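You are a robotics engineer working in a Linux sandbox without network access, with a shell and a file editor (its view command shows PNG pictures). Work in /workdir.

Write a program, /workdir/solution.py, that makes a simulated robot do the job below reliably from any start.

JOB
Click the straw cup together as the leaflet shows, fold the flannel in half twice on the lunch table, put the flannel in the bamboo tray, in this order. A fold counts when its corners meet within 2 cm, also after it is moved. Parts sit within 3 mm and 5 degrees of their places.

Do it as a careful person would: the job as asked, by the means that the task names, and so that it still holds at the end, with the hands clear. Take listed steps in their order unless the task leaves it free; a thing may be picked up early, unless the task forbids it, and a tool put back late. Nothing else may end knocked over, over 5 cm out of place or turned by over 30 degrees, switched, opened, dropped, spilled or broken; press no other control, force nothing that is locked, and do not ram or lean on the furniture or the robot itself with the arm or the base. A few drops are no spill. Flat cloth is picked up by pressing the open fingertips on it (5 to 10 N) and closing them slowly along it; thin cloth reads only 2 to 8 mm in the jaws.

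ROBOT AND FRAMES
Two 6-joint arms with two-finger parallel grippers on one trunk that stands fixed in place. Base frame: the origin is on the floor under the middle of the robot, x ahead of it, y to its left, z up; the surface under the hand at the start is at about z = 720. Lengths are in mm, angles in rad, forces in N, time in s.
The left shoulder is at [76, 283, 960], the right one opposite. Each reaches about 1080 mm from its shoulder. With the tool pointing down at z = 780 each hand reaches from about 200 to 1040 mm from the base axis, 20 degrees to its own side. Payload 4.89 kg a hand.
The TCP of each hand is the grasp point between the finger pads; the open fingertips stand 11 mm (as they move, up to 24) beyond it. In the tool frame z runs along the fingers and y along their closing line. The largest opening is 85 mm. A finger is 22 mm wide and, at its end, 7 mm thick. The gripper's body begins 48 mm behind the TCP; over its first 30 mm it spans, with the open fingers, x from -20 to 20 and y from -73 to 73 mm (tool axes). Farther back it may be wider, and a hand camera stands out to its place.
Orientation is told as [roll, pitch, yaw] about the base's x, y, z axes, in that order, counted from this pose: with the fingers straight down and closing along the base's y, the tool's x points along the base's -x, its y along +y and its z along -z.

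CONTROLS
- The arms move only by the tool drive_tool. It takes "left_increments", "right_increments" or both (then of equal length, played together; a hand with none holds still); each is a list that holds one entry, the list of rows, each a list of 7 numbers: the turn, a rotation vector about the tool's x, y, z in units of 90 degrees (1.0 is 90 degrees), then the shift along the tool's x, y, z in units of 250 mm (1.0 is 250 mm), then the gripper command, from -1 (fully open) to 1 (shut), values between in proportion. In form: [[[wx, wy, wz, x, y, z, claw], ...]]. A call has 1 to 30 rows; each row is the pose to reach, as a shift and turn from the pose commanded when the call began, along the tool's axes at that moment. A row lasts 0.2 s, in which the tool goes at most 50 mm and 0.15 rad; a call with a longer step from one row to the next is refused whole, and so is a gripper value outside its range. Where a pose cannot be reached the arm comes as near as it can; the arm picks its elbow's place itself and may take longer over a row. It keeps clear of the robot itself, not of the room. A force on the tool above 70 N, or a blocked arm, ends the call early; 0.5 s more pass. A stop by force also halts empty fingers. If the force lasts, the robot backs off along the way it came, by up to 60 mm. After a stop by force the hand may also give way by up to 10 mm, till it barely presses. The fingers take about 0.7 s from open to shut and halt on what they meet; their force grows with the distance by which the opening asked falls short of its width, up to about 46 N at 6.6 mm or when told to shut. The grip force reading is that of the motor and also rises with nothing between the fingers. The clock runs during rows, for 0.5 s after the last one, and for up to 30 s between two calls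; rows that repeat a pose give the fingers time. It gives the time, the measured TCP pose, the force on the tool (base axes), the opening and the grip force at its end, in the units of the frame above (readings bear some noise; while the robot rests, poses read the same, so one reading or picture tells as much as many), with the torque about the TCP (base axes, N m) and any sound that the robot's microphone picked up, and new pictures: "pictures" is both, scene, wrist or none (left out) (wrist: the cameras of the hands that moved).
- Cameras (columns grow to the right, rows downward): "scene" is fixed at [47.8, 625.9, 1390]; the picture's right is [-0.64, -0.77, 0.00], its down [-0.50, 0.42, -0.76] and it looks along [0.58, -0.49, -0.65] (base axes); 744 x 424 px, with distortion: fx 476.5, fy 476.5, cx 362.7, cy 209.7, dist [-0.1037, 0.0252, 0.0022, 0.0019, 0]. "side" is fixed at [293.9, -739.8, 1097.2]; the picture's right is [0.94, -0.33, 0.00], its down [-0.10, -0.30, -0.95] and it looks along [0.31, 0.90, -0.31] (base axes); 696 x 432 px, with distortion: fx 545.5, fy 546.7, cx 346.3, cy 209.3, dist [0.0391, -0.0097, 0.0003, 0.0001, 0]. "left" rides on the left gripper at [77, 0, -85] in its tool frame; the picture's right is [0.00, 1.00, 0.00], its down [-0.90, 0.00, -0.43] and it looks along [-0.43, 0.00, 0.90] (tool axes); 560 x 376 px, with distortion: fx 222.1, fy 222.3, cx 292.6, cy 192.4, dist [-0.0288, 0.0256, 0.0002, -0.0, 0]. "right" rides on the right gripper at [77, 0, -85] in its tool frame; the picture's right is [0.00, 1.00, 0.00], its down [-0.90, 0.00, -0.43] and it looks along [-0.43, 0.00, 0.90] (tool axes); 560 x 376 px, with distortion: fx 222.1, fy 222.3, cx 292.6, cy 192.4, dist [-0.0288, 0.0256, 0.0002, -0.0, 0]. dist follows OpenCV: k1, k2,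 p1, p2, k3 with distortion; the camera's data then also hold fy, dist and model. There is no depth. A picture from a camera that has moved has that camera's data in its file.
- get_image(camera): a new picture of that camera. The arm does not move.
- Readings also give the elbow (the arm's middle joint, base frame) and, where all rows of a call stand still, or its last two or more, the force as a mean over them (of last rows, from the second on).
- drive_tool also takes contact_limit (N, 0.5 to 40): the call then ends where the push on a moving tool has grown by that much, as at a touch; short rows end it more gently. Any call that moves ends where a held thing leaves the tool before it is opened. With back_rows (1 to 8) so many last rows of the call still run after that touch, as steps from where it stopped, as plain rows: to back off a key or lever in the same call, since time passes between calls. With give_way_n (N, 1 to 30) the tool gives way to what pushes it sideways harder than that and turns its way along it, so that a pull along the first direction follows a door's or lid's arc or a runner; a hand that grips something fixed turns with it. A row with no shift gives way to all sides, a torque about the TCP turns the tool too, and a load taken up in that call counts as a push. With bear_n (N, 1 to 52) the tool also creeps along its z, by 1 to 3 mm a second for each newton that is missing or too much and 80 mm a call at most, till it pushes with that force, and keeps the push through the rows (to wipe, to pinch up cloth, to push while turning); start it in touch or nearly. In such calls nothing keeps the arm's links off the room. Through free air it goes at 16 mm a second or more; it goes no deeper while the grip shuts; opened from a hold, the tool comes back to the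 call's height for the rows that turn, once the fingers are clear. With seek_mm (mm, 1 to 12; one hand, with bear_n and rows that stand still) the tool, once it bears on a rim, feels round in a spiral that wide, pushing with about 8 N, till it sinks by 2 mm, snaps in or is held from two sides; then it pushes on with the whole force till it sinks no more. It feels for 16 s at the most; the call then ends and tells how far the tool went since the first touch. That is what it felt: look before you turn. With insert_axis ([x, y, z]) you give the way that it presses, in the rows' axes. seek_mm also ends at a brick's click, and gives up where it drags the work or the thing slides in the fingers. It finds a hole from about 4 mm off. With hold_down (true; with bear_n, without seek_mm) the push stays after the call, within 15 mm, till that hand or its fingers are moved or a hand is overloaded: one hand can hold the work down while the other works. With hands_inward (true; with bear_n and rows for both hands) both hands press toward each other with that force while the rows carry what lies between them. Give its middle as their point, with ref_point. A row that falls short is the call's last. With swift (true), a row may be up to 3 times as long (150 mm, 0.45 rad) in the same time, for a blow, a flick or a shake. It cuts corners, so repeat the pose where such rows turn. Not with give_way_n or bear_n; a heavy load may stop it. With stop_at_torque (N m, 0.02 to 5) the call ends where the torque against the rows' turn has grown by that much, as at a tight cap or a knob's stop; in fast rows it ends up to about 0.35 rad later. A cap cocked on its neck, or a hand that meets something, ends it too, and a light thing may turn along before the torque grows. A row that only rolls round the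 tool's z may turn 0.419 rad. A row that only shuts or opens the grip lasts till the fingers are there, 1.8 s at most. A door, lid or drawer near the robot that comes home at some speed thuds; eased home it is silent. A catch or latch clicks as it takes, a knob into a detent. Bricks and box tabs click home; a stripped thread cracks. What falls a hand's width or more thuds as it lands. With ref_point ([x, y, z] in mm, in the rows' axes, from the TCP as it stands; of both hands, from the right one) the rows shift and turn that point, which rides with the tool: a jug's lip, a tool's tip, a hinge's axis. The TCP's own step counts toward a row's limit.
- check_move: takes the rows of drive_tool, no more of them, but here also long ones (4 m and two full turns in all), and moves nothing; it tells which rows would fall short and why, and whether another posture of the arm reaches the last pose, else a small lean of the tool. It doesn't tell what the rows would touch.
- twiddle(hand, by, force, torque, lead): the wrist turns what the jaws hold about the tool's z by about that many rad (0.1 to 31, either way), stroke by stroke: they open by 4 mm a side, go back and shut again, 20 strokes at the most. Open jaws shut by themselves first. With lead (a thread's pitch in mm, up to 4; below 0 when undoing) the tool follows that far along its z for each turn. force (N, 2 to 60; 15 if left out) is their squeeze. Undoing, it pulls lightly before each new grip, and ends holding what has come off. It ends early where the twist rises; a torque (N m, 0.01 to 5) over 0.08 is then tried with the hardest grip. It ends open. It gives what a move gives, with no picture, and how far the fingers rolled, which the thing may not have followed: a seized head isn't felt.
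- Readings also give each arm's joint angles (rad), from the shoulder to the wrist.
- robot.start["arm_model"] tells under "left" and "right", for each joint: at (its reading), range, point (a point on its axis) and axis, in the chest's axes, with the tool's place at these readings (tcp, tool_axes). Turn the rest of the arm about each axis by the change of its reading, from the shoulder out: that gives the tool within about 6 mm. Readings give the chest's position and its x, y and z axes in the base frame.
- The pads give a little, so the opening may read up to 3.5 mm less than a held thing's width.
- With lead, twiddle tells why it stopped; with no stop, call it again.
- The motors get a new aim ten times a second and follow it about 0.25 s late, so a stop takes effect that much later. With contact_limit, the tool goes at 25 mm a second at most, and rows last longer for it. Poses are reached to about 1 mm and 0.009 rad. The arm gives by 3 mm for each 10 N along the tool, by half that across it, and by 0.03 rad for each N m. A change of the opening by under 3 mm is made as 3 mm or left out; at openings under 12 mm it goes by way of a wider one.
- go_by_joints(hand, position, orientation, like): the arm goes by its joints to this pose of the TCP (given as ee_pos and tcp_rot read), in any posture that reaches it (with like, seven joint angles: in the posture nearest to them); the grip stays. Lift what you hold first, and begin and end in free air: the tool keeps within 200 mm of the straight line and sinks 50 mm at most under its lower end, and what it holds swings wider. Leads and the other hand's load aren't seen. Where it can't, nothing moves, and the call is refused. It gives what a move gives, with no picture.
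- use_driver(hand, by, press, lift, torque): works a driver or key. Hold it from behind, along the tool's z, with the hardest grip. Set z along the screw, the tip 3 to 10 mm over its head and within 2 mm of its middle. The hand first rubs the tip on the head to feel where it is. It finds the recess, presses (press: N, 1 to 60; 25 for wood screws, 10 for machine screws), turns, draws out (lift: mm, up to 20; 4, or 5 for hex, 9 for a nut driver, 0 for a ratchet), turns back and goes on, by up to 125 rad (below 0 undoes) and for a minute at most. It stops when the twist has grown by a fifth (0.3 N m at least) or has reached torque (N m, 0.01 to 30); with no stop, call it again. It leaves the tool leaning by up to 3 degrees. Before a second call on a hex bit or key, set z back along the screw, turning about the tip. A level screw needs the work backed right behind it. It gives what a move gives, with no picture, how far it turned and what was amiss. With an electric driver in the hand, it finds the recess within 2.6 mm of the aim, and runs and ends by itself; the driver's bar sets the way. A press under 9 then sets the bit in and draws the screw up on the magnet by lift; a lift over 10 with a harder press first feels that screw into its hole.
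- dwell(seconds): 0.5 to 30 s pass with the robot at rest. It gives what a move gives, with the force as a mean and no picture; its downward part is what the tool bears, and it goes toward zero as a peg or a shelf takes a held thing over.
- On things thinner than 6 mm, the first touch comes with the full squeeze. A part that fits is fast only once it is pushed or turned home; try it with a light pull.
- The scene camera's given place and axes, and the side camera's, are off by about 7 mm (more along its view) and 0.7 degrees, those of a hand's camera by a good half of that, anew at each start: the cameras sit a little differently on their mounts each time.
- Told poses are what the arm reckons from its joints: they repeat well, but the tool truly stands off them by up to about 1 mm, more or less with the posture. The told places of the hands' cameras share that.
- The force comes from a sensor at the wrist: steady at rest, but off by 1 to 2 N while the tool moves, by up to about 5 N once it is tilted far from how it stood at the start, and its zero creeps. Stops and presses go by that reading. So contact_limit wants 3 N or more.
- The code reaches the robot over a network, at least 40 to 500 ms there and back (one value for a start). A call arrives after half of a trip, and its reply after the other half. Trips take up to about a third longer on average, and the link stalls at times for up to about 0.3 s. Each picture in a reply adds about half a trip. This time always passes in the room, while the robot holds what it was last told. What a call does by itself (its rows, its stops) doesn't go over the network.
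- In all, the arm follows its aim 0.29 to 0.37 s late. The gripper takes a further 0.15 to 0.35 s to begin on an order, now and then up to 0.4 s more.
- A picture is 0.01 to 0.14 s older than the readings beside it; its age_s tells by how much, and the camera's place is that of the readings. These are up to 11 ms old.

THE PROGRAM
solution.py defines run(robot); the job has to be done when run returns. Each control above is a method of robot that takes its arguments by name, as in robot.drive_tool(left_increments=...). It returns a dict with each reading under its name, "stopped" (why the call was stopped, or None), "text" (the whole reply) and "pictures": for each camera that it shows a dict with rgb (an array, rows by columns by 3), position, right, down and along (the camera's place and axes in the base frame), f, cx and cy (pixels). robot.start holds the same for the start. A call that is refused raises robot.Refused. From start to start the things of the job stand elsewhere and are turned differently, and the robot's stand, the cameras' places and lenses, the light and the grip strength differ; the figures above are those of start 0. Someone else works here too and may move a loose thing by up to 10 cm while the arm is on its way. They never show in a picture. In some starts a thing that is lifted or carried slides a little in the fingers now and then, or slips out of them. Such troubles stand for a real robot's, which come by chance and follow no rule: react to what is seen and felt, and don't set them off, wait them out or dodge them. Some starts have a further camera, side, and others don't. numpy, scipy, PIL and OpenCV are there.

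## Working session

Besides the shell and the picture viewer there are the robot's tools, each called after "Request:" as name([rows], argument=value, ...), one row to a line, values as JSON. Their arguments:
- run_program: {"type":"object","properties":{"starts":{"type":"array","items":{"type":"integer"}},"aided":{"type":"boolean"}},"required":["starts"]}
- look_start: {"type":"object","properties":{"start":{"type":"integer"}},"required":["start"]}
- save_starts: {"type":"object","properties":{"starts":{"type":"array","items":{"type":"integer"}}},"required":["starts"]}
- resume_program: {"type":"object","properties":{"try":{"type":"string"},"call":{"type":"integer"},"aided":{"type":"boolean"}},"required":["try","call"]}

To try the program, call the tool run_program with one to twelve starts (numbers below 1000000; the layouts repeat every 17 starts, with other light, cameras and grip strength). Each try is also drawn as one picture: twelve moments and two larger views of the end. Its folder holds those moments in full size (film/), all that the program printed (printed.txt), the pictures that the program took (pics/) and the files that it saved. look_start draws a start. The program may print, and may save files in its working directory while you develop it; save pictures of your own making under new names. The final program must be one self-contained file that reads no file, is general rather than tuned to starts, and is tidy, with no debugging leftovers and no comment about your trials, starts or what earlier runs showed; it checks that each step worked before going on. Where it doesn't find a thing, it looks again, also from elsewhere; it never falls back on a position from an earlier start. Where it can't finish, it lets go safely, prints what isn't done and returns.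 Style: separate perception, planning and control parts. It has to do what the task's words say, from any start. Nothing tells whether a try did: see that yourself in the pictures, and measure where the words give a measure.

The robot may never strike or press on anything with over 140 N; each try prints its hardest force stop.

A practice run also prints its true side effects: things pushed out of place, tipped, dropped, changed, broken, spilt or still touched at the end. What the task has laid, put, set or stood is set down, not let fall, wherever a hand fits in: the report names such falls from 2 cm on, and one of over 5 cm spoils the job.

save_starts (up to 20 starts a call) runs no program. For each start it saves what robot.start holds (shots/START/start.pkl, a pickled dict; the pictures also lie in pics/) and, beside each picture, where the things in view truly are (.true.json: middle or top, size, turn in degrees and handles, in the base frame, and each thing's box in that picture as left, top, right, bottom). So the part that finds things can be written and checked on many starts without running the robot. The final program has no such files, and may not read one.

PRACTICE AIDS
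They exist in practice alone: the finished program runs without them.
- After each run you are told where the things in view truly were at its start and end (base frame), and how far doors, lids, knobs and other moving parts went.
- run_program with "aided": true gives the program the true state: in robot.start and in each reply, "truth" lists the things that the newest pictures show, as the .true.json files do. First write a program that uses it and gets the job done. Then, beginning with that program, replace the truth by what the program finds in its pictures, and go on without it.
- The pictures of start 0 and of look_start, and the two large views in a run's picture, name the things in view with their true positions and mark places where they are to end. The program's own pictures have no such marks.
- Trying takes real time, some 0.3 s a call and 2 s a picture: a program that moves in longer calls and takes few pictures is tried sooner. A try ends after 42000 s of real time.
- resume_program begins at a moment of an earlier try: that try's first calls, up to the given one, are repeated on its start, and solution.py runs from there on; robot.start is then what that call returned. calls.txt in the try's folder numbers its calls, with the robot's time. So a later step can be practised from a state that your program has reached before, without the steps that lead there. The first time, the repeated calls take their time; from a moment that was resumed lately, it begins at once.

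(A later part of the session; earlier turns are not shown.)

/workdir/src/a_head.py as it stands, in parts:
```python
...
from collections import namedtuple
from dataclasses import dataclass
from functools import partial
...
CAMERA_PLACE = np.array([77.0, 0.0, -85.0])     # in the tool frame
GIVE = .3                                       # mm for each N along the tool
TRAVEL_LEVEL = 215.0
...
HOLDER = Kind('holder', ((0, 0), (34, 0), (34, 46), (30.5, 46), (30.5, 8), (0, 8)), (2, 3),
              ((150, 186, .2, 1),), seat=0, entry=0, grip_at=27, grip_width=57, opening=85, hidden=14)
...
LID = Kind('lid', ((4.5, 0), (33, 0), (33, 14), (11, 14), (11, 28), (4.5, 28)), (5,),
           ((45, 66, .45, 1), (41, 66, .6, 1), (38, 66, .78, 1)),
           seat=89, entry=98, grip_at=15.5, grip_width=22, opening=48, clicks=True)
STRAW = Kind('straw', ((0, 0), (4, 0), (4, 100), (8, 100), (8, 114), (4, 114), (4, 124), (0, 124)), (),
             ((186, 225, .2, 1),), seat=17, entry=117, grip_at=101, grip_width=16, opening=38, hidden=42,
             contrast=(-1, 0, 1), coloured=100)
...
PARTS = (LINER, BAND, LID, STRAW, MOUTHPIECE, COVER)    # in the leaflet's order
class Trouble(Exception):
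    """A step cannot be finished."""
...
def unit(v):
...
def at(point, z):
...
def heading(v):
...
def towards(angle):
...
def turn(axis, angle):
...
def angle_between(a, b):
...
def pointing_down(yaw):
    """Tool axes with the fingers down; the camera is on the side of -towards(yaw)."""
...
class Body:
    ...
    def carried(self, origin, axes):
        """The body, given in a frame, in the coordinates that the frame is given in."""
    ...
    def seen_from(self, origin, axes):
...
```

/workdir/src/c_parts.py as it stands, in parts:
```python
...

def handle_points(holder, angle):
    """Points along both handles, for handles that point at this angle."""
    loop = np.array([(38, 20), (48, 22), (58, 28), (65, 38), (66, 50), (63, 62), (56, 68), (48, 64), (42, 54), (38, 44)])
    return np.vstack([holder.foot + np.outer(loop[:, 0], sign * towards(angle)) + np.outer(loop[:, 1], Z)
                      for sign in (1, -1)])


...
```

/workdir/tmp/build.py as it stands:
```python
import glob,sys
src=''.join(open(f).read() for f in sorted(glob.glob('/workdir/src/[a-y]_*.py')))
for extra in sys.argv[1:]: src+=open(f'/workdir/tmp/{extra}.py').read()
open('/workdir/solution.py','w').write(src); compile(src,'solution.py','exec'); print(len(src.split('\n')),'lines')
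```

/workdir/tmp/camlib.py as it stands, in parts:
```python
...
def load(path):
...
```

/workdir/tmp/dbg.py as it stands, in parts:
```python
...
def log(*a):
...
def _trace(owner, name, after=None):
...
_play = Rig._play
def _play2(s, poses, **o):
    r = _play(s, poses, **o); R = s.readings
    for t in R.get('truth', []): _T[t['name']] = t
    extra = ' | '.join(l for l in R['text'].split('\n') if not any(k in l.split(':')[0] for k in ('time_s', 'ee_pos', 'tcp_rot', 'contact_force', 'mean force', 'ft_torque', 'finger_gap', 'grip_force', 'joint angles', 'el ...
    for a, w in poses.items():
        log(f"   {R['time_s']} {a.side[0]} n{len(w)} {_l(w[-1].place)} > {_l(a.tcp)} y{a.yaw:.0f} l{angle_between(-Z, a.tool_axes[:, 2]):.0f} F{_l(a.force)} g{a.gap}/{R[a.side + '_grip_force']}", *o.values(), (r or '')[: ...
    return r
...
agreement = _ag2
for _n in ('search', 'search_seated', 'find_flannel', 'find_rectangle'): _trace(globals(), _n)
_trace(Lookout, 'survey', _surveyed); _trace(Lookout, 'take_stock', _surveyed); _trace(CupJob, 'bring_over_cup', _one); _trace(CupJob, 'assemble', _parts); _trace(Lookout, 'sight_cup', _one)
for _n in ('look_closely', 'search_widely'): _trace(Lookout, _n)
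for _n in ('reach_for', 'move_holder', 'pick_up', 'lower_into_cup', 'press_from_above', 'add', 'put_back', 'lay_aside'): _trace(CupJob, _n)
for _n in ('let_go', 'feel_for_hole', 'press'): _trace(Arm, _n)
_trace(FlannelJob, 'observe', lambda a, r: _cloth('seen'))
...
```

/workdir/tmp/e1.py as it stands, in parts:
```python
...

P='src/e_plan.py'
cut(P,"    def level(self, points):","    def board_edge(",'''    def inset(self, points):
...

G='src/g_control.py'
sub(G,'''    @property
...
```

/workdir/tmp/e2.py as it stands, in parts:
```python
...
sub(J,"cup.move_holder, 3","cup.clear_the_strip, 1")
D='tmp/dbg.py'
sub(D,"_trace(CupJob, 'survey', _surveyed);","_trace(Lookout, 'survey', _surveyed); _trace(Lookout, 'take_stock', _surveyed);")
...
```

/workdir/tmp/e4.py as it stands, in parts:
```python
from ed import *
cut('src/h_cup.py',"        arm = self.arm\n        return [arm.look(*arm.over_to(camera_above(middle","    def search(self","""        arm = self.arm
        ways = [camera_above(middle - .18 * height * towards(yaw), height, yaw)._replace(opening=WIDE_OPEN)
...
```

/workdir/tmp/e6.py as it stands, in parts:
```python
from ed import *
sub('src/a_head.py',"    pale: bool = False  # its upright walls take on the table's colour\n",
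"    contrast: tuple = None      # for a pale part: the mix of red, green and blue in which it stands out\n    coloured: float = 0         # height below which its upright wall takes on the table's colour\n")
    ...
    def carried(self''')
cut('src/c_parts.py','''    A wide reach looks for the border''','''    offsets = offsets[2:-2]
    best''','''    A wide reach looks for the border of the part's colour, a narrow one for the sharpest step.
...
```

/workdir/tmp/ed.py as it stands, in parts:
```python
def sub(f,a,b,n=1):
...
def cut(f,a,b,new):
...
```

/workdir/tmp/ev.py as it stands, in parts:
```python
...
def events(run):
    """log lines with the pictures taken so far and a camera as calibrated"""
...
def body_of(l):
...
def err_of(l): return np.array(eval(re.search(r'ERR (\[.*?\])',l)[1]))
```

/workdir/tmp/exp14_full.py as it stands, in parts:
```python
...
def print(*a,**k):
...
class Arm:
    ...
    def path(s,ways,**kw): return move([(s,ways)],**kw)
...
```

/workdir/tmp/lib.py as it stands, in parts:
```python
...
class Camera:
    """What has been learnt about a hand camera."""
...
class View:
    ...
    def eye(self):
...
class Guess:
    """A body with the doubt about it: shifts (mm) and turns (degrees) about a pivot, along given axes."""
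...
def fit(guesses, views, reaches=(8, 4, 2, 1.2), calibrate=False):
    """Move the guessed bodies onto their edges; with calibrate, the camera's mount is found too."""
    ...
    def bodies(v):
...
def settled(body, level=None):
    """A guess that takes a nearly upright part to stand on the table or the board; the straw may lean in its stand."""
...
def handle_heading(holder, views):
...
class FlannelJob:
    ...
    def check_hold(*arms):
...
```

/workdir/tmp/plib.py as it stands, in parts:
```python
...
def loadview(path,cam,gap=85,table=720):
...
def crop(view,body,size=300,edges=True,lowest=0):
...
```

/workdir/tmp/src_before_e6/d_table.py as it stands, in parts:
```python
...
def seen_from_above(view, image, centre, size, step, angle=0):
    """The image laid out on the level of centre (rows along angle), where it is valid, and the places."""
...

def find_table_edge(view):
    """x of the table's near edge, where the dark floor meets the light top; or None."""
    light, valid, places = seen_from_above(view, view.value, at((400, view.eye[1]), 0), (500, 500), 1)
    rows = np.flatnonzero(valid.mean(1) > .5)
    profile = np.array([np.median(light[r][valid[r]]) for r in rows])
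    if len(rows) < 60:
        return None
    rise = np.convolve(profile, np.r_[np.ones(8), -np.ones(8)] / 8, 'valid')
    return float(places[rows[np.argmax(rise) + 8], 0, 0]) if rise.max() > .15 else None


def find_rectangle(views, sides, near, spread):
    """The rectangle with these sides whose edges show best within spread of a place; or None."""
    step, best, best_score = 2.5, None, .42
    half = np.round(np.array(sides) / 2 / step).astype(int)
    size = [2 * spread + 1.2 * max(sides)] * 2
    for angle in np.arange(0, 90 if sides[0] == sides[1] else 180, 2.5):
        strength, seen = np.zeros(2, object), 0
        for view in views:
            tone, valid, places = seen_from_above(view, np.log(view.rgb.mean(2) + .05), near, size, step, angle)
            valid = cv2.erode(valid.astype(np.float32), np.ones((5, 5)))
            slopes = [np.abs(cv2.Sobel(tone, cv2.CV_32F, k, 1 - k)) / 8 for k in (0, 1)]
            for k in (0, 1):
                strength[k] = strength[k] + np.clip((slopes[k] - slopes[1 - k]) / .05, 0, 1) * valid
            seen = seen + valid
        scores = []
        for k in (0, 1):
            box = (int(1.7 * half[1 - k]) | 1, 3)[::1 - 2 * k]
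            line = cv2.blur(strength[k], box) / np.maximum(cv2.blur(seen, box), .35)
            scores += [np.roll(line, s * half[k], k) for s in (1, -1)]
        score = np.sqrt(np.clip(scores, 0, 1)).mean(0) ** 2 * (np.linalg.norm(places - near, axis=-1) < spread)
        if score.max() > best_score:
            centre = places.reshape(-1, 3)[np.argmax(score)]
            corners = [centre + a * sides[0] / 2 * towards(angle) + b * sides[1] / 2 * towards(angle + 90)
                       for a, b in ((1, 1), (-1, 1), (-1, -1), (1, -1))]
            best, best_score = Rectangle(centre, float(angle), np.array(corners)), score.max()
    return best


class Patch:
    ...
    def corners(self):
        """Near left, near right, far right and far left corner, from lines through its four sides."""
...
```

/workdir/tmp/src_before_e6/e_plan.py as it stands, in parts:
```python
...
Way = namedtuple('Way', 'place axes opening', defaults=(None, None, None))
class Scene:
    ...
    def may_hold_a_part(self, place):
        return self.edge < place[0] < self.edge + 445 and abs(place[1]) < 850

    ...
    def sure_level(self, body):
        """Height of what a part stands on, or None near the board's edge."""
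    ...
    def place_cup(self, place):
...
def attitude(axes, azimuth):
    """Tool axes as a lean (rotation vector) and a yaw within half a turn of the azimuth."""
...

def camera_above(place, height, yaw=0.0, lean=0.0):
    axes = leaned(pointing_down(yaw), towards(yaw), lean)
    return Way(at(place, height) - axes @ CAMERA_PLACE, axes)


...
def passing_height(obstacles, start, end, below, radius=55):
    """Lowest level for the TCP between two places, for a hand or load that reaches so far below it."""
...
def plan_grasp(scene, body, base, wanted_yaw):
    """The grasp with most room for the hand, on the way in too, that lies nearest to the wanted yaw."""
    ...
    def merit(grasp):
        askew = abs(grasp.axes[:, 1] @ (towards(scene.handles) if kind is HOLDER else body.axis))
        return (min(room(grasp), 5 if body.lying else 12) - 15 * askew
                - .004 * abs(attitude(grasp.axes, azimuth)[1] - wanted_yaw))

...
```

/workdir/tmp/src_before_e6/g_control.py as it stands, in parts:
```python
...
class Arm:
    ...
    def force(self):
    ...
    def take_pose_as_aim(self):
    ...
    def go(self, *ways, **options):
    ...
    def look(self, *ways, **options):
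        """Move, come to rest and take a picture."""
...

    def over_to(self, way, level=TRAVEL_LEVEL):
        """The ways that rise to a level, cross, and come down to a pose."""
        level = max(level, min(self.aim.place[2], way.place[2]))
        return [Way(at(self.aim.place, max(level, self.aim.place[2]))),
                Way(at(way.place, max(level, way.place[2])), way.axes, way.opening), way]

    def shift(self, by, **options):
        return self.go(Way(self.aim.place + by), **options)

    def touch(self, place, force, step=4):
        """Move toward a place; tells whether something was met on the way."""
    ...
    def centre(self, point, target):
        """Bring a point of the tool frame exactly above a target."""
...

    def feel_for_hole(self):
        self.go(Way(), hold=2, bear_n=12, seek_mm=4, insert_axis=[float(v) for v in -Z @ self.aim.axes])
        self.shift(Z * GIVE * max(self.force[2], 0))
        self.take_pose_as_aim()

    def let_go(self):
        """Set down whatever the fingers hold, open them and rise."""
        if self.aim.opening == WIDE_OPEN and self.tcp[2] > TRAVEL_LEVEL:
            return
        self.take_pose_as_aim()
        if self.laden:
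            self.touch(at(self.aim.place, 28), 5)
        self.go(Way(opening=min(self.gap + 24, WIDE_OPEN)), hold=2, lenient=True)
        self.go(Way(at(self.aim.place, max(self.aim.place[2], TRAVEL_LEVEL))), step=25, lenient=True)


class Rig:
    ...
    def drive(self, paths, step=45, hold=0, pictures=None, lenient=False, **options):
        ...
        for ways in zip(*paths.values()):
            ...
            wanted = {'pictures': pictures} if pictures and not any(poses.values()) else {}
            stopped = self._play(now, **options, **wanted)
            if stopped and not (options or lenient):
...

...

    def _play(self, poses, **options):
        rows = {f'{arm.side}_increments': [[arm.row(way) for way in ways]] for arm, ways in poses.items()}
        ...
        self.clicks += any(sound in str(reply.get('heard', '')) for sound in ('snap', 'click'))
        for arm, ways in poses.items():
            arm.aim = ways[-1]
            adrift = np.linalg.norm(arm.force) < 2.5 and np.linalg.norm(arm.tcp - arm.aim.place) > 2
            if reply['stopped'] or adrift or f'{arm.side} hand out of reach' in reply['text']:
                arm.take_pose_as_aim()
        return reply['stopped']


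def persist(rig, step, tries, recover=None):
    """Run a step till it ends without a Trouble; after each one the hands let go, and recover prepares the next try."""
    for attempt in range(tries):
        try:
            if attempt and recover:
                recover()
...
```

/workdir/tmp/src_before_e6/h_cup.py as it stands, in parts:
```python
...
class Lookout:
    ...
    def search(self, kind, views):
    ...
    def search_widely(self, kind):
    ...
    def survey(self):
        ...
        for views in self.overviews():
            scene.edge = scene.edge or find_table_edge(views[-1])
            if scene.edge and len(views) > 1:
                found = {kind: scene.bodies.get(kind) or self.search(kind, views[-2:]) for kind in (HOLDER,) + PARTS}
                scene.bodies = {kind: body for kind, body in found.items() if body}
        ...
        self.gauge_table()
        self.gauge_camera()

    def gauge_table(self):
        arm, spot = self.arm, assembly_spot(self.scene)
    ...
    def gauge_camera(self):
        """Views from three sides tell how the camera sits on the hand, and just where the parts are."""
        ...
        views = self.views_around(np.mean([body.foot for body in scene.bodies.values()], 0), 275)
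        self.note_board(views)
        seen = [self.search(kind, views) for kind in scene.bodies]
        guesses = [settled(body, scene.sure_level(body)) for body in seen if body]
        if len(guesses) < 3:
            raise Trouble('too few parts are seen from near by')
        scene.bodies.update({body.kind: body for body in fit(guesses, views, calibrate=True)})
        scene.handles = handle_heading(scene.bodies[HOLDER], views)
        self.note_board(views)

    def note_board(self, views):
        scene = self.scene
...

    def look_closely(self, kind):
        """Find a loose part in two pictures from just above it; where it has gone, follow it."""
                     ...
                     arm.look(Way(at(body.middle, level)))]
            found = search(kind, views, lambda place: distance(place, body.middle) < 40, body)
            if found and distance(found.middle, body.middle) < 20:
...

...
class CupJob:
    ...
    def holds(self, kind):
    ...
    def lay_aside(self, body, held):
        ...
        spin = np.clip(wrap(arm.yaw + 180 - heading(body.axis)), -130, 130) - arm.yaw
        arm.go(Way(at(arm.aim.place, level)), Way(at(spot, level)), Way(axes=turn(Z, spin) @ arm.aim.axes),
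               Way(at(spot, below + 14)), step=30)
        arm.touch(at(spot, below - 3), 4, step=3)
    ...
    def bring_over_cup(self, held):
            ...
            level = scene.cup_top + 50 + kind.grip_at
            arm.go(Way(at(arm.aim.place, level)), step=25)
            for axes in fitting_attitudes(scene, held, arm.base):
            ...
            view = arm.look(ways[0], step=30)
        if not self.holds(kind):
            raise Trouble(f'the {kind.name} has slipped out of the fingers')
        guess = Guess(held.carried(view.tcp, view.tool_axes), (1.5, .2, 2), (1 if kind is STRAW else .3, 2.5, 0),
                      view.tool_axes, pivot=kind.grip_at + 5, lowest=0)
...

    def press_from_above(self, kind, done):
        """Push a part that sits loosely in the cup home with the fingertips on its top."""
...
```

```bash
cd /workdir && python3 - <<'E'
import pickle,numpy as np
np.set_printoptions(precision=2,suppress=True,linewidth=200)
for s in (0,1,3,8):
    d=pickle.load(open(f'shots/{s}/start.pkl','rb')); m=d['arm_model']['right']
    if s==0:
        for k,v in m.items(): print(k,np.array(v))
        print([k for k in d if 'chest' in k], d.get('chest position'))
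    print(s,np.array(m['point'][0]),d['right_ee_pos'],np.array(m['tcp']), [d[k] for k in d if 'chest' in k][0])
E
grep -h "out of reach" runs/017_start[138]/log.txt | awk '{print $8,$9,$10,$11,$12}' | head -40 | tr '\n' ';'
```

```text
at [0.08 0.2  0.   1.65 1.84 1.57 0.08]
range [[-2.97  2.97]
 [-1.66  1.95]
 [ 0.    0.  ]
 [ 0.03  2.86]
 [-1.15  4.76]
 [-2.97  2.97]
 [-3.05  3.05]]
point [[  60.  -420.     0. ]
 [  49.2 -282.4    0. ]
 [  49.2 -282.4    0. ]
 [ 141.7 -406.6  416.9]
 [ 518.2 -377.   311.7]
 [ 508.2 -250.4  311.7]
 [ 607.9 -242.6  211.7]]
axis [[ 0.    0.    1.  ]
 [-0.08  1.    0.  ]
 [ 0.    0.    0.  ]
 [-0.08  1.    0.  ]
 [ 0.08 -1.    0.  ]
 [-1.   -0.08  0.  ]
 [-0.    0.   -1.  ]]
slides [False False False False False False False]
tcp [ 607.8 -242.6   69.6]
tool_axes [[-1.  0.  0.]
 [ 0.  1.  0.]
 [-0.  0. -1.]]
['chest position', 'chest axes'] [0.1, 0.1, 960.1]
0 [  60. -420.    0.] [607.9, -242.9, 1029.6] [ 607.8 -242.6   69.6] [0.1, 0.1, 960.1]
1 [  60. -420.    0.] [532.6, -174.8, 1060.6] [ 532.7 -174.6  100.7] [-0.2, -0.1, 960.2]
3 [  60. -420.    0.] [672.4, -337.0, 999.0] [ 672.8 -336.8   39. ] [0.1, 0.2, 960.0]
8 [  60. -420.    0.] [593.3, -218.6, 1076.7] [ 593.5 -218.6  116.5] [0.2, 0.1, 960.0]
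[734.0, 196.4, 153.6] y130 l0;[735.6, 196.1, 152.4] y130 l1;[734.2, 195.2, 172.9] y130 l1;[733.0, 194.1, 184.4] y130 l1;[732.1, 193.1, 195.0] y130 l1;[730.8, 192.3, 204.8] y130 l2;[730.0, 191.3, 214.5] y130 l2;[728.5, 189.8, 224.4] y130 l2;[727.4, 188.8, 234.7] y130 l2;[716.3, 220.9, 124.1] y131 l0;[718.6, 220.9, 124.2] y131 l0;[716.9, 219.6, 143.5] y131 l1;[715.9, 218.7, 157.2] y131 l1;[714.0, 217.0, 176.2] y131 l1;[822.9, 78.6, 157.0] y101 l0;[823.4, 79.3, 155.5] y101 l0;[822.9, 78.2, 168.0] y101 l1;[821.6, 77.8, 179.5] y101 l1;[820.8, 76.9, 189.4] y101 l1;[819.3, 76.7, 202.1] y101 l1;[817.7, 75.7, 212.4] y101 l2;[816.7, 74.0, 225.0] y101 l2;[815.1, 73.7, 234.0] y101 l2;[828.4, 69.4, 159.1] y96 l0;[829.4, 70.0, 156.7] y96 l0;[828.4, 68.9, 169.3] y96 l0;[826.7, 68.8, 180.9] y96 l1;[825.5, 67.4, 197.0] y96 l1;[904.2, -290.5, 140.0] y154 l16;[888.4, -283.0, 207.4] y154 l16;[849.2, -290.5, 268.9] y146 l17;[887.8, -323.2, 151.2] y147 l22;[886.7, -324.1, 162.4] y147 l21;[885.3, -323.4, 173.9] y147 l21;[884.0, -324.1, 184.2] y147 l21;[882.4, -323.6, 193.1] y146 l21;[880.5, -323.8, 204.3] y146 l21;[879.6, -324.4, 213.5] y147 l21;
```

```bash
cd /workdir && awk '/>> add straw/{c++} /add mouth/{exit} c>=1' runs/016_start4/log.txt | grep -A22 "HELD" | cut -c1-200 | tail -24; grep -n "seek_mm\|since the first" runs/017_start{7,8,9}/log.txt | sed 's/.*since the first touch//' | tr '\n' ' '
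```

```text
   HELD straw mid [617.0, -544.2, 197.5] ax [0.001, -0.006, 1.0] ERR [-1.0, -1.2, -0.5] tilt 0/2
>> lower_into_cup straw mid [0.3, -0.0, 64.4] ax [-0.003, -0.001, -1.0]
   242.1 r n5 [542.8, -524.5, 259.4] > [542.5, -525.3, 260.4] y-15 l0 F[-0.1, 0.1, 0.0] g15.6/45.5  
   243.6 r n3 [542.8, -524.5, 246.4] > [542.5, -525.2, 247.0] y-15 l0 F[-0.8, 0.3, 0.3] g15.6/46.6 5  
   244.9 r n2 [543.3, -524.5, 246.4] > [543.1, -525.1, 247.1] y-15 l0 F[-0.8, 0.1, 0.7] g15.6/45.7  
   246.5 r n29 [543.3, -524.5, 133.4] > [543.2, -525.1, 242.9] y-15 l0 F[-0.1, 0.2, 2.2] g15.6/45.6 9 stopped in row 4 (right hand): the force on the tool changed by as much as  
>> feel_for_hole
   257.3 r n3 [543.2, -525.1, 242.9] > [542.9, -526.4, 162.6] y-15 l0 F[-0.4, 0.9, 0.6] g15.6/46.1 12 4 [0.0019999986666669337, -0.004999969166737709, 0.9999855000517085]  the right tool went since th
   258.4 r n1 [542.9, -526.4, 162.8] > [542.9, -526.4, 162.6] y-15 l0 F[-0.2, 0.8, 0.8] g15.6/45.9  
   260.9 r n8 [542.9, -526.4, 133.4] > [542.9, -527.1, 143.9] y-15 l0 F[0.1, 1.4, 1.9] g15.6/45.8 9 stopped in row 8 (right hand): the force on the tool changed by as much as  
<< lower_into_cup  True
>> press 50.00 0.70 .
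   262.6 r n4 [542.9, -527.1, 136.8] > [543.8, -525.9, 143.4] y-15 l0 F[0.7, 3.3, 15.2] g15.6/46.4  
   264.3 r n4 [542.9, -527.1, 129.1] > [544.3, -526.2, 141.0] y-15 l0 F[-0.6, 5.5, 30.1] g15.6/45.6  
   266.1 r n4 [542.9, -527.1, 122.9] > [544.8, -526.3, 140.8] y-15 l0 F[-2.9, 6.9, 43.8] g15.6/45.8  
   267.4 r n2 [542.9, -527.1, 120.9] > [544.8, -526.5, 140.7] y-15 l0 F[-2.2, 6.6, 48.4] g15.6/45.5  
   268.8 r n2 [542.9, -527.1, 120.2] > [545.3, -526.3, 140.8] y-15 l0 F[-3.9, 5.0, 50.9] g15.6/45.6  
   269.9 r n1 [542.9, -527.1, 135.2] > [544.0, -526.3, 141.3] y-15 l0 F[1.7, 2.2, 15.3] g15.6/45.9  
   271.0 r n1 [542.9, -527.1, 139.6] > [543.1, -526.3, 141.5] y-15 l0 F[1.9, 1.8, 5.7] g15.6/46.0  
   272.2 r n1 [542.9, -527.1, 141.1] > [542.7, -526.1, 141.8] y-15 l0 F[1.6, 1.2, 3.1] g15.6/46.4  
   274.2 r n2 [542.9, -527.1, 141.1] > [542.6, -527.0, 140.8] y-15 l1 F[-0.9, 0.5, 0.3] g38.0/0.0  
   275.7 r n3 [543.0, -527.3, 179.1] > [542.9, -526.7, 178.7] y-15 l0 F[-0.5, 0.3, -0.2] g38.0/0.1  
: [0.9, -2.9, -1.7] : [0.6, 0.1, -0.9] : [0.1, -0.7, -0.6] : [-0.7, -0.2, -0.4] : [-0.5, -0.7, -1.5] : [0.5, -0.1, -1.3] : [-0.2, 0.1, -1.3] : [0.7, 0.1, -1.3] : [-0.5, 0.1, -1.1] : [0.2, -0.9, -1.1] : [0.1, -0.9, -1.9] : [0.5, 0.9, -1.6] : [-0.2, -0.5, -1.2] : [1.3, 3.8, -0.9] : [0.2, 0.3, -1.1] : [0.1, -0.3, -0.8] : [-0.3, -0.9, -0.4] : [0.8, -3.2, -2.3] | heard: thud : [-0.2, 0.5, -1.1] : [-0.1, -1.0, -0.1] 
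```

```bash
cd /workdir && cat > tmp/e7.py <<'E'
from ed import *
# reach
sub('src/a_head.py',"GIVE = .3 ","SHOULDER_LEVEL, WRIST_LENGTH, WRIST_REACH = 240.0, 242.0, 897.0\nGIVE = .3 ")
sub('src/e_plan.py','''def camera_above(''','''def overreach(way, base):
    """How much too far from the arm's base a pose lies."""
    wrist = way.place - WRIST_LENGTH * way.axes[:, 2] - at(base, SHOULDER_LEVEL)
    return max(0.0, np.hypot(*wrist[:2]) - np.sqrt(max(WRIST_REACH ** 2 - wrist[2] ** 2, 0)))


def within_reach(way, base):
    return way._replace(place=way.place + overreach(way, base) * unit(base - at(way.place, 0)))


def camera_above(''')
sub('src/e_plan.py','''- 15 * askew
''','''- 15 * askew - .3 * overreach(grasp, base)
''')
cut('src/g_control.py','    def over_to(','    def shift(','''    def risen(self, level):
        return within_reach(self.aim._replace(place=at(self.aim.place, max(level, self.aim.place[2]))), self.base)

    def over_to(self, way, level=TRAVEL_LEVEL):
        """The ways that rise to a level, cross, and come down to a pose, or as near to it as the arm reaches."""
        level = max(level, min(self.aim.place[2], way.place[2]))
        above = way._replace(place=at(way.place, max(level, way.place[2])))
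        return [self.risen(level), within_reach(above, self.base), within_reach(way, self.base)]

''')
sub('src/g_control.py',"self.go(Way(at(self.aim.place, max(self.aim.place[2], TRAVEL_LEVEL))), step=25, lenient=True)","self.go(self.risen(TRAVEL_LEVEL), step=25, lenient=True)")
cut('src/g_control.py',"        for arm, ways in poses.items():\n            arm.aim = ways[-1]","def persist",'''        for arm, ways in poses.items():
            arm.aim = ways[-1]
        short = [arm for arm in poses if f'{arm.side} hand out of reach' in reply['text']]
        for arm in poses:
            adrift = np.linalg.norm(arm.force) < 2.5 and np.linalg.norm(arm.tcp - arm.aim.place) > 2
            if reply['stopped'] or short or adrift:
                arm.take_pose_as_aim()
        if short and not lenient:
            raise Trouble(f'the {short[0].side} hand does not reach')
        return reply['stopped'] or bool(short)


''')
sub('src/g_control.py',"def _play(self, poses, **options)","def _play(self, poses, lenient, **options)")
sub('src/g_control.py',"self._play(now, **options, **wanted)","self._play(now, lenient, **options, **wanted)")
sub('tmp/dbg.py',"def _play2(s, poses, **o):\n    r = _play(s, poses, **o); R = s.readings","def _play2(s, poses, lenient, **o):\n    r = _play(s, poses, lenient, **o); R = s.readings")
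sub('tmp/dbg.py',"(r or '')[:75]","str(r or '')[:75]")
sub('src/g_control.py','''    def feel_for_hole(self):
''','''    def tap_for_hole(self, rim):
        """Set a long part down at ever more places around, where dragging its tip would only swing it.

        rim is the hand's level when the tip meets the rim.
        """
        middle = self.aim.place
        around = [radius * towards(angle) for radius, count in ((1.8, 6), (3.6, 12)) for angle in np.arange(count) * 360 / count]
        for offset in [0 * X] + around:
            self.go(Way(at(self.aim.place, rim + 4)), Way(at(middle + offset, rim + 4)), hold=1)
            if not self.touch(at(middle + offset, rim - 10), 3.5, step=1.5):
                return

    def feel_for_hole(self):
''')
# table edge, allowed places
cut('src/d_table.py','def find_table_edge','def find_rectangle','''def find_table_edge(view):
    """x of the table's near edge, where the dark floor meets the light top; or None."""
    light, valid, places = seen_from_above(view, view.value, at((400, view.eye[1]), 0), (500, 700), 1)
    rows = np.flatnonzero(valid.mean(1) > .5)
    if len(rows) < 120:
        return None
    profile = np.array([np.percentile(light[r][valid[r]], 65) for r in rows])
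    rise = np.convolve(profile, np.r_[np.ones(50), np.full(6, 9), np.full(6, -9), -np.ones(50)] / 104, 'valid')
    return float(places[rows[np.argmax(rise) + 56], 0, 0]) if rise.max() > .15 else None


''')
sub('src/e_plan.py',"        return self.edge < place[0] < self.edge + 445 and abs(place[1]) < 850","        left_end = self.board.corners[:, 1].max() + 230 if self.board else 300\n        return self.edge < place[0] < self.edge + 445 and -850 < place[1] < left_end")
sub('src/h_cup.py','''            scene.edge = scene.edge or find_table_edge(views[-1])
            if scene.edge and len(views) > 1:
''','''            if len(views) > 1:
                scene.edge = scene.edge or find_table_edge(views[-1])
            if scene.edge and len(views) > 1:
''')
sub('src/h_cup.py','''        self.gauge_camera()
''','''        self.gauge_camera()
        scene.edge = find_table_edge(views[1]) or scene.edge
''')
cut('src/h_cup.py','''        self.note_board(views)
        seen = [''','''        scene.handles = handle_heading(scene.bodies[HOLDER], views)
        self.note_board(views)

    def note_board''','''        self.note_board(views)
        for _ in range(2):
            seen = [self.search(kind, views) for kind in (HOLDER,) + PARTS]
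            guesses = [settled(body, scene.sure_level(body)) for body in seen if body]
            if len(guesses) < 3:
                guesses = [settled(body, scene.sure_level(body)) for body in scene.bodies.values()]
            scene.bodies.update({body.kind: body for body in fit(guesses, views, calibrate=True)})
''')
cut('src/h_cup.py','''    def look_closely(''','''            found = search(kind, views, lambda''','''    def close_views(self, body):
        """From either side of the part, and from where the hand comes down on it."""
        arm, scene = self.arm, self.scene
        grasp, obstacles = plan_grasp(scene, body, arm.base, arm.yaw), scene.obstacles()
        axes = pointing_down(attitude(grasp.axes, heading(body.foot - arm.base))[1])
        places = [body.middle + axes @ offset for offset in ([-45, 42, 0], [-45, -42, 0], [0, 0, 0])]
        level = max([90] + [passing_height(obstacles, a, b, 30) for a, b in zip(places, places[1:])])
        crossing = max(level, passing_height(obstacles, arm.aim.place, places[0], 45))
        return [arm.look(*arm.over_to(Way(at(place, level), axes, max(body.kind.opening, 60)), height))
                for place, height in zip(places, (crossing, level, level))]

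    def look_closely(self, kind):
        """Find a loose part from just above it; where it has gone, follow it."""
        scene = self.scene
        self.ruled_out = {}
        for _ in range(4):
            if kind not in scene.bodies:
                scene.bodies[kind] = self.search_widely(kind)
            body = scene.bodies[kind]
            views = self.close_views(body)
''')
sub('src/h_cup.py',"Way(at(spot, level)), Way(axes=turn(Z, spin) @ arm.aim.axes),\n               Way(at(spot, below + 14))","Way(at(spot, level), turn(Z, spin) @ arm.aim.axes),\n               Way(at(spot, below + 14))")
sub('src/h_cup.py',"arm.go(Way(at(arm.aim.place, level)), Way(at(spot, level), turn","arm.go(arm.risen(level), Way(at(spot, level), turn")
sub('src/h_cup.py',"arm.go(Way(at(arm.aim.place, level)), step=25)","arm.go(arm.risen(level), step=25)")
cut('src/h_cup.py','''        if not self.holds(kind):
            raise Trouble(f'the {kind.name} has slipped out of the fingers')
        guess = Guess(''','''    def press_from_above''','''        return self.sight_held(held, view)

    def sight_held(self, held, view):
        kind = held.kind
        if not self.holds(kind):
            raise Trouble(f'the {kind.name} has slipped out of the fingers')
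        shift, swing = ((1.5, .7, 2), (1.5, 3, 0)) if kind is STRAW else ((1.5, .2, 2), (.3, 2.5, 0))
        guess = Guess(held.carried(view.tcp, view.tool_axes), shift, swing, view.tool_axes, pivot=kind.grip_at + 5, lowest=0)
        return fit([guess], [view])[0].seen_from(view.tcp, view.tool_axes)

    def upright_over_cup(self, held, z):
        """The pose that holds a part upright with its foot at this height over the cup's middle."""
        axis = self.arm.aim.axes @ held.axis
        axes = turn(np.cross(axis, Z), angle_between(axis, Z)) @ self.arm.aim.axes
        return Way(at(self.scene.cup, z) - axes @ held.foot, axes)

    def aim_straw(self, held):
        """Just above the lid, one picture shows both the straw's tip and the hole."""
        view = self.arm.look(self.upright_over_cup(held, STRAW.entry + 9), step=15)
        lid, = fit([Guess(self.scene.bodies[LID], (2, 2, 0))], [view], (2, 1.2))
        self.scene.place_cup(lid.foot)
        return self.sight_held(held, view)

    def lower_into_cup(self, held):
        """Tells whether the part went past the rim that it enters."""
        arm, kind = self.arm, held.kind

        def entered():
            return (arm.tcp + arm.tool_axes @ held.foot)[2] < kind.entry - min(.35 * (kind.entry - kind.seat), 7)

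        def sink():
            return arm.touch(at(arm.aim.place, self.upright_over_cup(held, kind.seat - 12).place[2]), 9, step=4)

        hover = self.upright_over_cup(held, self.scene.cup_top + 16)
        arm.go(hover._replace(place=at(hover.place, arm.aim.place[2])), hover, step=25)
        if kind is STRAW:
            held = self.aim_straw(held)
        start = self.upright_over_cup(held, kind.entry + 4)
        if not arm.go(start, step=5, contact_limit=5):
            arm.centre(held.foot, self.scene.cup)
            if kind is STRAW:
                arm.tap_for_hole(start.place[2] - 4)
            elif not sink():
                raise Trouble(f'the {kind.name} met nothing where the cup should be')
        if not entered() and kind is not STRAW:
            arm.feel_for_hole()
        if entered() and arm.force[2] < 4:
            sink()
        if not self.holds(kind):
            raise Trouble(f'the {kind.name} has slipped out of the fingers')
        return entered()

''')
E
python3 tmp/e7.py && sed -n '/def lower_into_cup/,/def press_from/p' src/h_cup.py >/dev/null; cat > tmp/t13.py <<'E'
from ev import *
for d in sorted(glob.glob('/workdir/runs/017_start*'))+sorted(glob.glob('/workdir/runs/016_start*')):
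    pics=sorted(p for p in glob.glob(d+'/pics/*.png') if not os.path.basename(p).startswith('000')); cam=Camera()
    V=[loadview(p,cam) for p in pics[:2]]
    m=[l for l in open(d+'/log.txt') if 'EDGE' in l]
    t=float(m[0].split()[1])-float(m[0].split()[2]) if m else 0
    print(d[-12:],[find_table_edge(v) and round(find_table_edge(v)-t) for v in V])
ims=[]
for run in ('017_start7','017_start8','017_start9','017_start10','017_start14','016_start4'):
    E,cam=events(run)
    j=next(j for j,e in enumerate(E) if 'HELD straw' in e[1]); i,l,t=E[j]; v,=views(t,1,cam)
    truth=body_of(l).middle-err_of(l)
    held=body_of(next(e[1] for e in E[j::-1] if e[1].startswith('>> bring_over')))
    g=Guess(held.carried(v.tcp,v.tool_axes),(1.5,.7,2),(1.5,3,0),v.tool_axes,pivot=106,lowest=0)
    b,=fit([g],[v]); print(run,'prior',g.body.middle-truth,'fit',b.middle-truth,round(b.tilt,1),b.axis,l.split('tilt')[1],round(agreement(b,[v],0),2))
    ims.append(crop(v,b,500)[:,120:380])
cv2.imwrite('tmp/o.png',np.hstack(ims))
E
python3 tmp/t13.py
```

```text
s/017_start1 [None, -396]
/017_start10 [None, -406]
/017_start14 [None, -396]
s/017_start2 [None, 294]
s/017_start3 [None, -401]
s/017_start5 [None, -399]
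s/017_start6 [None, -400]
s/017_start7 [None, -406]
s/017_start8 [None, -406]
s/017_start9 [None, -404]
s/016_start0 [None, -403]
/016_start10 [None, -406]
s/016_start4 [None, -405]
017_start7 prior [ 0.39 -1.02 -0.1 ] fit [ 1.37 -0.98 -1.11] 0.4 [ 0.   -0.01  1.  ]  1/1 0.91
017_start8 prior [1.16 1.89 0.54] fit [ 1.24  1.24 -0.33] 0.9 [0.   0.02 1.  ]  2/1 0.86
017_start9 prior [ 1.92  0.2  -0.38] fit [ 3.39 -0.06 -1.17] 1.4 [-0.02  0.01  1.  ]  0/1 0.84
017_start10 prior [0.44 0.39 0.13] fit [ 0.01  0.17 -0.35] 0.4 [0.01 0.   1.  ]  1/1 0.76
017_start14 prior [ 0.01 -1.6   0.62] fit [-0.73 -0.45  0.22] 1.6 [ 0.01 -0.03  1.  ]  1/1 0.66
016_start4 prior [-1.31 -1.64 -0.52] fit [ 0.33 -0.59 -1.04] 1.6 [-0.01 -0.02  1.  ]  0/2 0.87
```

View /workdir/tmp/o.png

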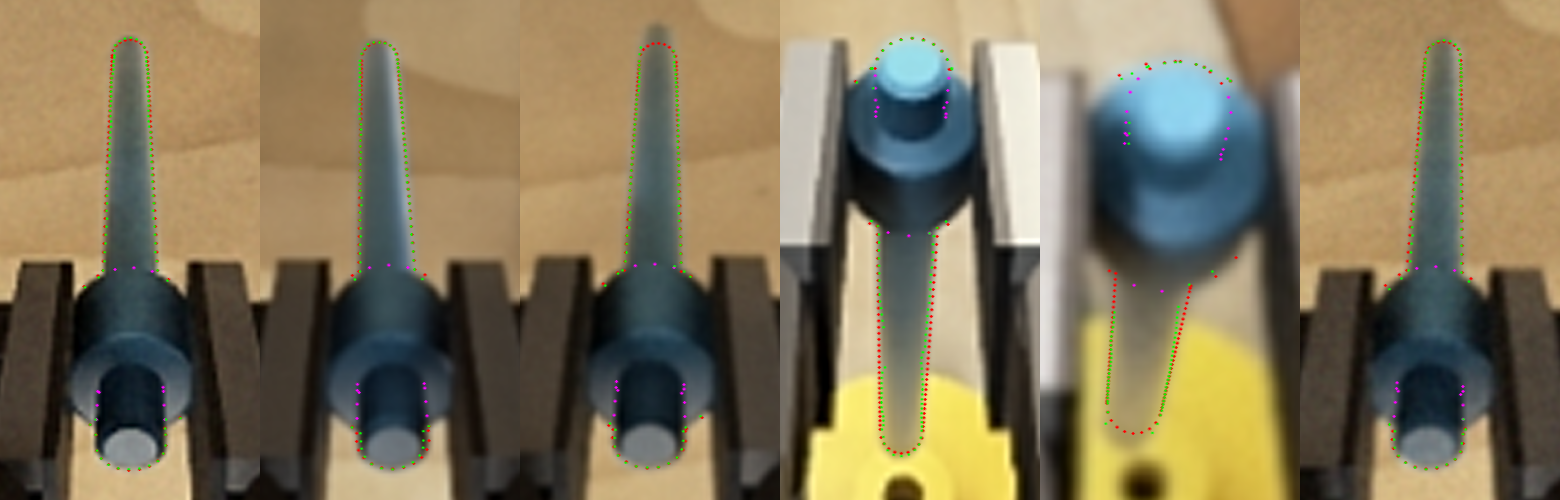

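```bash
cd /workdir && cat > tmp/e8.py <<'E'
from ed import *
sub('src/a_head.py',"from dataclasses import dataclass","from dataclasses import dataclass, replace")
sub('src/c_parts.py','''def handle_points(''','''def fit_in_hand(held, view):
    """Where the fingers really hold a part; both are given in the tool frame."""
    kind, body = held.kind, held.carried(view.tcp, view.tool_axes)
    held_at = {'axes': view.tool_axes, 'pivot': kind.grip_at + 5, 'lowest': 0}
    if kind is STRAW:
        body, = fit([Guess(body, (1, .7, 2), (1.5, 1, 0), **held_at)], [view])
        tip = replace(body, kind=replace(STRAW, section=((0, 0), (4, 0), (4, 12), (0, 12))))
        tip, = fit([Guess(tip, (0, 0, 0), (1, 4, 0), **held_at)], [view], (10, 4, 2, 1.2))
        body = replace(tip, kind=STRAW)
    else:
        body, = fit([Guess(body, (1.5, .2, 2), (.3, 2.5, 0), **held_at)], [view], (4, 2, 1.2))
    return body.seen_from(view.tcp, view.tool_axes)


def handle_points(''')
cut('src/h_cup.py','''    def sight_held(''','''    def upright_over_cup''','''    def check_hold(self, kind):
        if not self.holds(kind):
            raise Trouble(f'the {kind.name} has slipped out of the fingers')

''')
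sub('src/h_cup.py',"        return self.sight_held(held, view)\n\n    def check_hold","        self.check_hold(kind)\n        return fit_in_hand(held, view)\n\n    def check_hold")
sub('src/h_cup.py',"        return self.sight_held(held, view)","        return fit_in_hand(held, view)")
sub('src/h_cup.py','''        if not self.holds(kind):
            raise Trouble(f'the {kind.name} has slipped out of the fingers')
        return entered()''','''        self.check_hold(kind)
        return entered()''')
sub('tmp/t13.py',"b,=fit([g],[v]);","b=fit_in_hand(held,v).carried(v.tcp,v.tool_axes);")
sub('tmp/dbg.py',"_trace(Lookout, 'sight_cup', _one)","_trace(Lookout, 'sight_cup', _one); _trace(CupJob, 'aim_straw', _one)")
sub('tmp/dbg.py',"('let_go', 'feel_for_hole', 'press')","('let_go', 'feel_for_hole', 'tap_for_hole', 'press')")
E
python3 tmp/e8.py; python3 tmp/t13.py | tail -6
```

```text
017_start7 prior [ 0.39 -1.02 -0.1 ] fit [ 1.02 -0.86 -0.75] 0.4 [ 0.   -0.01  1.  ]  1/1 0.91
017_start8 prior [1.16 1.89 0.54] fit [ 1.29  1.21 -0.42] 0.9 [0.   0.02 1.  ]  2/1 0.86
017_start9 prior [ 1.92  0.2  -0.38] fit [ 1.91  0.3  -1.37] 0.4 [ 0.01 -0.    1.  ]  0/1 0.87
017_start10 prior [0.44 0.39 0.13] fit [-0.05 -0.11 -0.08] 0.5 [0.01 0.   1.  ]  1/1 0.77
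017_start14 prior [ 0.01 -1.6   0.62] fit [-1.03 -1.09  0.35] 1.3 [ 0.02 -0.02  1.  ]  1/1 0.7
016_start4 prior [-1.31 -1.64 -0.52] fit [ 0.01 -0.47 -0.69] 1.7 [-0.02 -0.03  1.  ]  0/2 0.86
```

View /workdir/tmp/o.png

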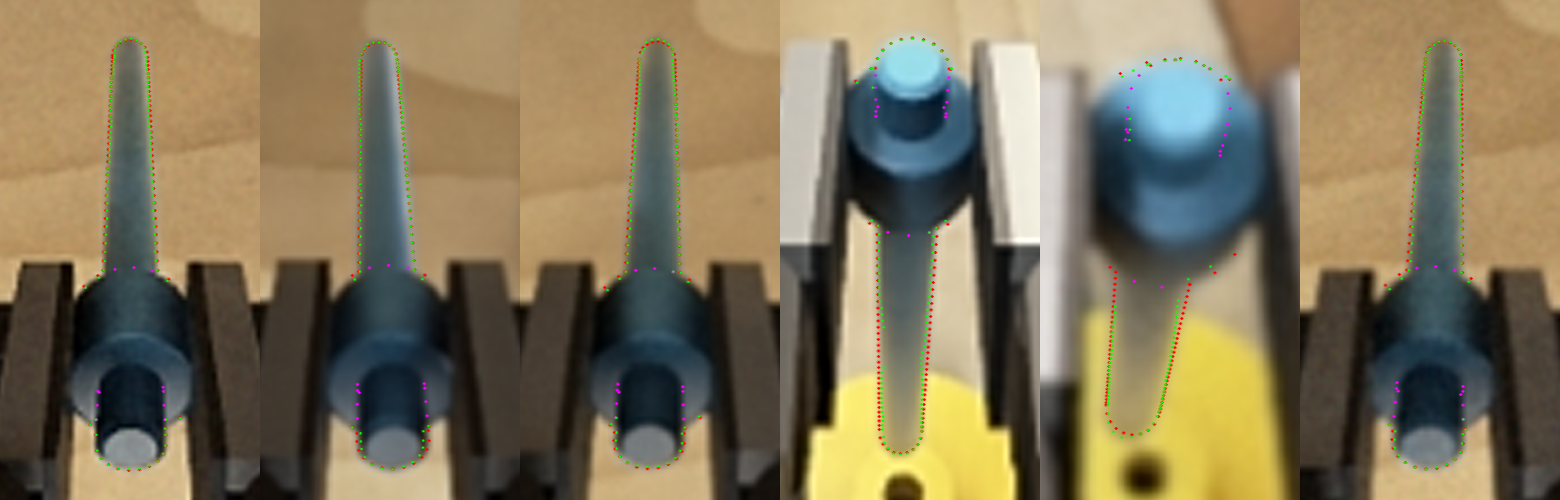

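```bash
cd /workdir && python3 tmp/build.py dbg && timeout 500 python3 tmp/mock.py 3 2>&1 | tail -5; tail -3 log.txt | cut -c1-200; grep -c Traceback log.txt; python3 -m pyflakes solution.py 2>/dev/null | head
```

```text
1973 lines
           ~~~^^^^^^^^^^^^^^^^^^^^^^^^^^^^^^^^^^^^^^^^^^^^^^^^^^^^^^^^^^^^^^^^^^^^^^^^
  File "/workdir/tmp/mock.py", line 42, in <lambda>
    S.fit=lambda G,v,reaches=None,calibrate=False:[W[g.body.kind] for g in G]
                                                   ~^^^^^^^^^^^^^
KeyError: Kind(name='straw', section=((0, 0), (4, 0), (4, 12), (0, 12)), creases=(), colours=((186, 225, 0.2, 1),), seat=17, entry=117, grip_at=101, grip_width=16, opening=38, hidden=42, clicks=False, contrast=(-1, 0, 1), coloured=100)tail: cannot open 'log.txt' for reading: No such file or directory
grep: log.txt: No such file or directory
```

```bash
cd /workdir && sed -i 's/^    S.fit=lambda G,v,reaches=None,calibrate=False:\[W\[g.body.kind\] for g in G\]/&; S.fit_in_hand=lambda h,v:h/' tmp/mock.py && sed -n '30,70p' tmp/mock.py | cut -c1-200; timeout 500 python3 tmp/mock.py 3 2>&1 | tail -5
```

```text
                if r.held is None and g<57:
                    for kk,b in W.items():
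                        if distance(b.point(kk.grip_at+5),q)<22 and q[2]-720<b.point(kk.grip_at)[2]+32 and g<kk.grip_width and kk not in SC[0].in_cup and (kk is not HOLDER or 'move_holder' in fn): r.h
                if r.held:
                    W[r.held.kind]=r.held.carried(q-720*Z,Q)
                    if g>r.held.kind.grip_width+1: r.held=None
                    else: g=r.held.kind.grip_width
            elif g<1: g=5
            r.P[h]=q,Q; r.d[h+'_ee_pos']=q.round(1).tolist(); r.d[h+'_tcp_rot']=Rotation.from_matrix(Q@pointing_down(0)).as_euler('xyz').tolist(); r.d[h+'_finger_gap']=round(g,1); n=len(rows)
        r.t+=.2*n+.8; r.d.update(stopped=stop,text='',time_s=round(r.t,1),pictures={'left':0,'right':0},heard='snap' if 'press' in fn else ''); return dict(r.d)
S.View=lambda shot,cam,th,tcp,ax,gap: types.SimpleNamespace(tcp=tcp,tool_axes=ax)
S.search=lambda k,v,al,last=None: W[k]
S.fit=lambda G,v,reaches=None,calibrate=False:[W[g.body.kind] for g in G]
S.agreement=lambda *a:.8
S.handle_heading=lambda h,v: tr('holder')['yaw'] if h.foot[1]>O[1]-300 else 90
O=np.array(tr('lunch')['top']); S.find_table_edge=lambda v:O[0]-405
def rect(c,y,sd): return Rectangle(np.array(c,float),y,np.array([c+a*sd[0]/2*towards(y)+b*sd[1]/2*towards(y+90) for a,b in((1,1),(-1,1),(-1,-1),(1,-1))]))
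S.find_rectangle=lambda v,sd,n,sp: rect(at(tr('bamboo')['centre'],18),tr('bamboo')['yaw']%90,sd) if sd[0]==sd[1] else rect(at(tr('board')['centre'],8),(tr('board')['yaw']+90)%180,sd)
def poly(C):
    C=np.array(C,float); B=np.vstack([a+np.outer(np.arange(0,1,1/distance(a,b)),b-a) for a,b in zip(C,np.roll(C,-1,0))]); return Patch(np.c_[B,0*B[:,0]],True)
def ff(v,e,level=3):
    fn=[f.function for f in __import__('inspect').stack()]; o=O[:2]
    if 'put_in_tray' in fn:
        ff.n+=1
        if ff.n>1: return poly(rect(at(tr('bamboo')['centre'],0),tr('bamboo')['yaw'],(150,150)).corners[:,:2])
    if 'put_in_tray' in fn or 'fold_again' in fn: return poly(o+[[-305,105],[-305,-45],[-160,-45],[-160,105]])
    if 'fold_once' in fn: return poly(o+[[-305,105],[-305,-195],[-160,-195],[-160,105]])
    if 'corners_to_lift' in fn: return poly(o+[[-214,80],[-360,-50],[-280,-120],[-66,-136],[-80,-60]])
    if v.tool_axes is not None and ff.m==0: ff.m=1; return poly(o+[[-189,201],[-262,27],[-170,30],[21,126]])
    return poly(o+[[-301,84],[-265,-206],[13,-181],[-13,101]])
ff.n=ff.m=0; S.find_flannel=ff
SC=[]; _i=Scene.__init__
def i2(x): _i(x); SC.append(x)
Scene.__init__=i2
R=Robot(); S.run(R); print(s,'time',round(R.t),'calls',R.calls,'pics',R.pics,{k.name:W[k].foot.round().tolist() for k in (HOLDER,MOUTHPIECE,COVER)})
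           ~~~^^^^^^^^^^^^^^^^^^^^^^^^^^^^^^^^^^^^^^^^^^^^^^^^^^^^^^^^^^^^^^^^^^^^^^^^
  File "/workdir/tmp/mock.py", line 42, in <lambda>
    S.fit=lambda G,v,reaches=None,calibrate=False:[W[g.body.kind] for g in G]
                                                   ~^^^^^^^^^^^^^
KeyError: Kind(name='straw', section=((0, 0), (4, 0), (4, 12), (0, 12)), creases=(), colours=((186, 225, 0.2, 1),), seat=17, entry=117, grip_at=101, grip_width=16, opening=38, hidden=42, clicks=False, contrast=(-1, 0, 1), coloured=100)
```

```bash
cd /workdir && sed -i 's/^S.agreement=lambda \*a:.8/S.agreement=lambda *a:.8; S.fit_in_hand=lambda h,v:h/' tmp/mock.py && timeout 500 python3 tmp/mock.py 3 2>&1 | tail -5; timeout 500 python3 tmp/mock.py 6 2>&1 | tail -3
```

```text
                                                                       ~~~~~~~~~~~~~~^^^^^^^^^^^^
  File "/workdir/solution.py", line 502, in colour_patches
    mask = cv2.morphologyEx((view.mask(kind) * view.clear).astype(np.uint8), cv2.MORPH_CLOSE, np.ones((3, 3)))
                             ^^^^^^^^^
AttributeError: 'types.SimpleNamespace' object has no attribute 'mask'
    mask = cv2.morphologyEx((view.mask(kind) * view.clear).astype(np.uint8), cv2.MORPH_CLOSE, np.ones((3, 3)))
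                             ^^^^^^^^^
AttributeError: 'types.SimpleNamespace' object has no attribute 'mask'
```

```bash
cd /workdir && timeout 500 python3 tmp/mock.py 3 2>&1 | grep "File\|Error" | tail -14 | cut -c1-150; ls -t log.txt tmp/log.txt /tmp/log.txt 2>/dev/null; grep -n "chdir" tmp/mock.py
```

```text
  File "/workdir/tmp/mock.py", line 64, in <module>
  File "/workdir/solution.py", line 1969, in run
  File "/workdir/solution.py", line 1879, in run
  File "/workdir/solution.py", line 1289, in persist
  File "/workdir/solution.py", line 1923, in g
  File "/workdir/solution.py", line 1672, in assemble
  File "/workdir/solution.py", line 1288, in persist
  File "/workdir/solution.py", line 1923, in g
  File "/workdir/solution.py", line 1394, in take_stock
  File "/workdir/solution.py", line 1327, in search
  File "/workdir/solution.py", line 1923, in g
  File "/workdir/solution.py", line 545, in search_seated
  File "/workdir/solution.py", line 502, in colour_patches
AttributeError: 'types.SimpleNamespace' object has no attribute 'mask'
/tmp/log.txt
2:sys.path.insert(0,'/workdir'); os.chdir('/tmp'); 
```

```bash
cd /workdir && grep -n '!!' /tmp/log.txt | tail -4; sed -n '12,28p' tmp/mock.py | cut -c1-220
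```

```text
314:!! add: the straw catches on the rim
    t=tr(S._TN[k.name]); ax=turn(towards(t['yaw']+90 if t['tilt']>50 else 90),t['tilt'])@Z; W[k]=Body(k,np.array(t['centre'])-720*Z-ax*(36 if k is HOLDER else k.height/2),ax)
class Robot:
    class Refused(Exception): pass
    def __init__(r):
        r.start=pickle.load(open(f'/workdir/shots/{s}/start.pkl','rb')); r.d=dict(r.start); r.t=0; r.held=None; r.calls=0; r.pics=0
        r.P={h:(np.array(r.d[h+'_ee_pos']),pointing_down(0)) for h in('left','right')}
    def check_move(r,**k): return {'text':'every row is in reach'}
    def drive_tool(r,left_increments=None,right_increments=None,contact_limit=None,pictures=None,**k):
        stop=None; r.calls+=1; r.pics+=bool(pictures)
        for h,rows in(('left',left_increments),('right',right_increments)):
            if rows is None: continue
            rows=np.array(rows[0]); assert 1<=len(rows)<=30; p,R=r.P[h]; q0,R0=p,R
            for w in rows:
                q=p+R@w[3:6]*250; Q=R@Rotation.from_rotvec(w[:3]*np.pi/2).as_matrix()
                assert np.linalg.norm(q-q0)<=50 and Rotation.from_matrix(R0.T@Q).magnitude()<=.15,(np.linalg.norm(q-q0),Rotation.from_matrix(R0.T@Q).magnitude()); q0,R0=q,Q
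            g=(1-rows[-1,6])*42.5; fn=[f.function for f in __import__('inspect').stack()]
            if contact_limit and 'reach_for' not in fn and contact_limit!=5: stop='touch'; q=q+Z*(24 if 'gauge_table' in fn else 9)*(contact_limit!=3)
```

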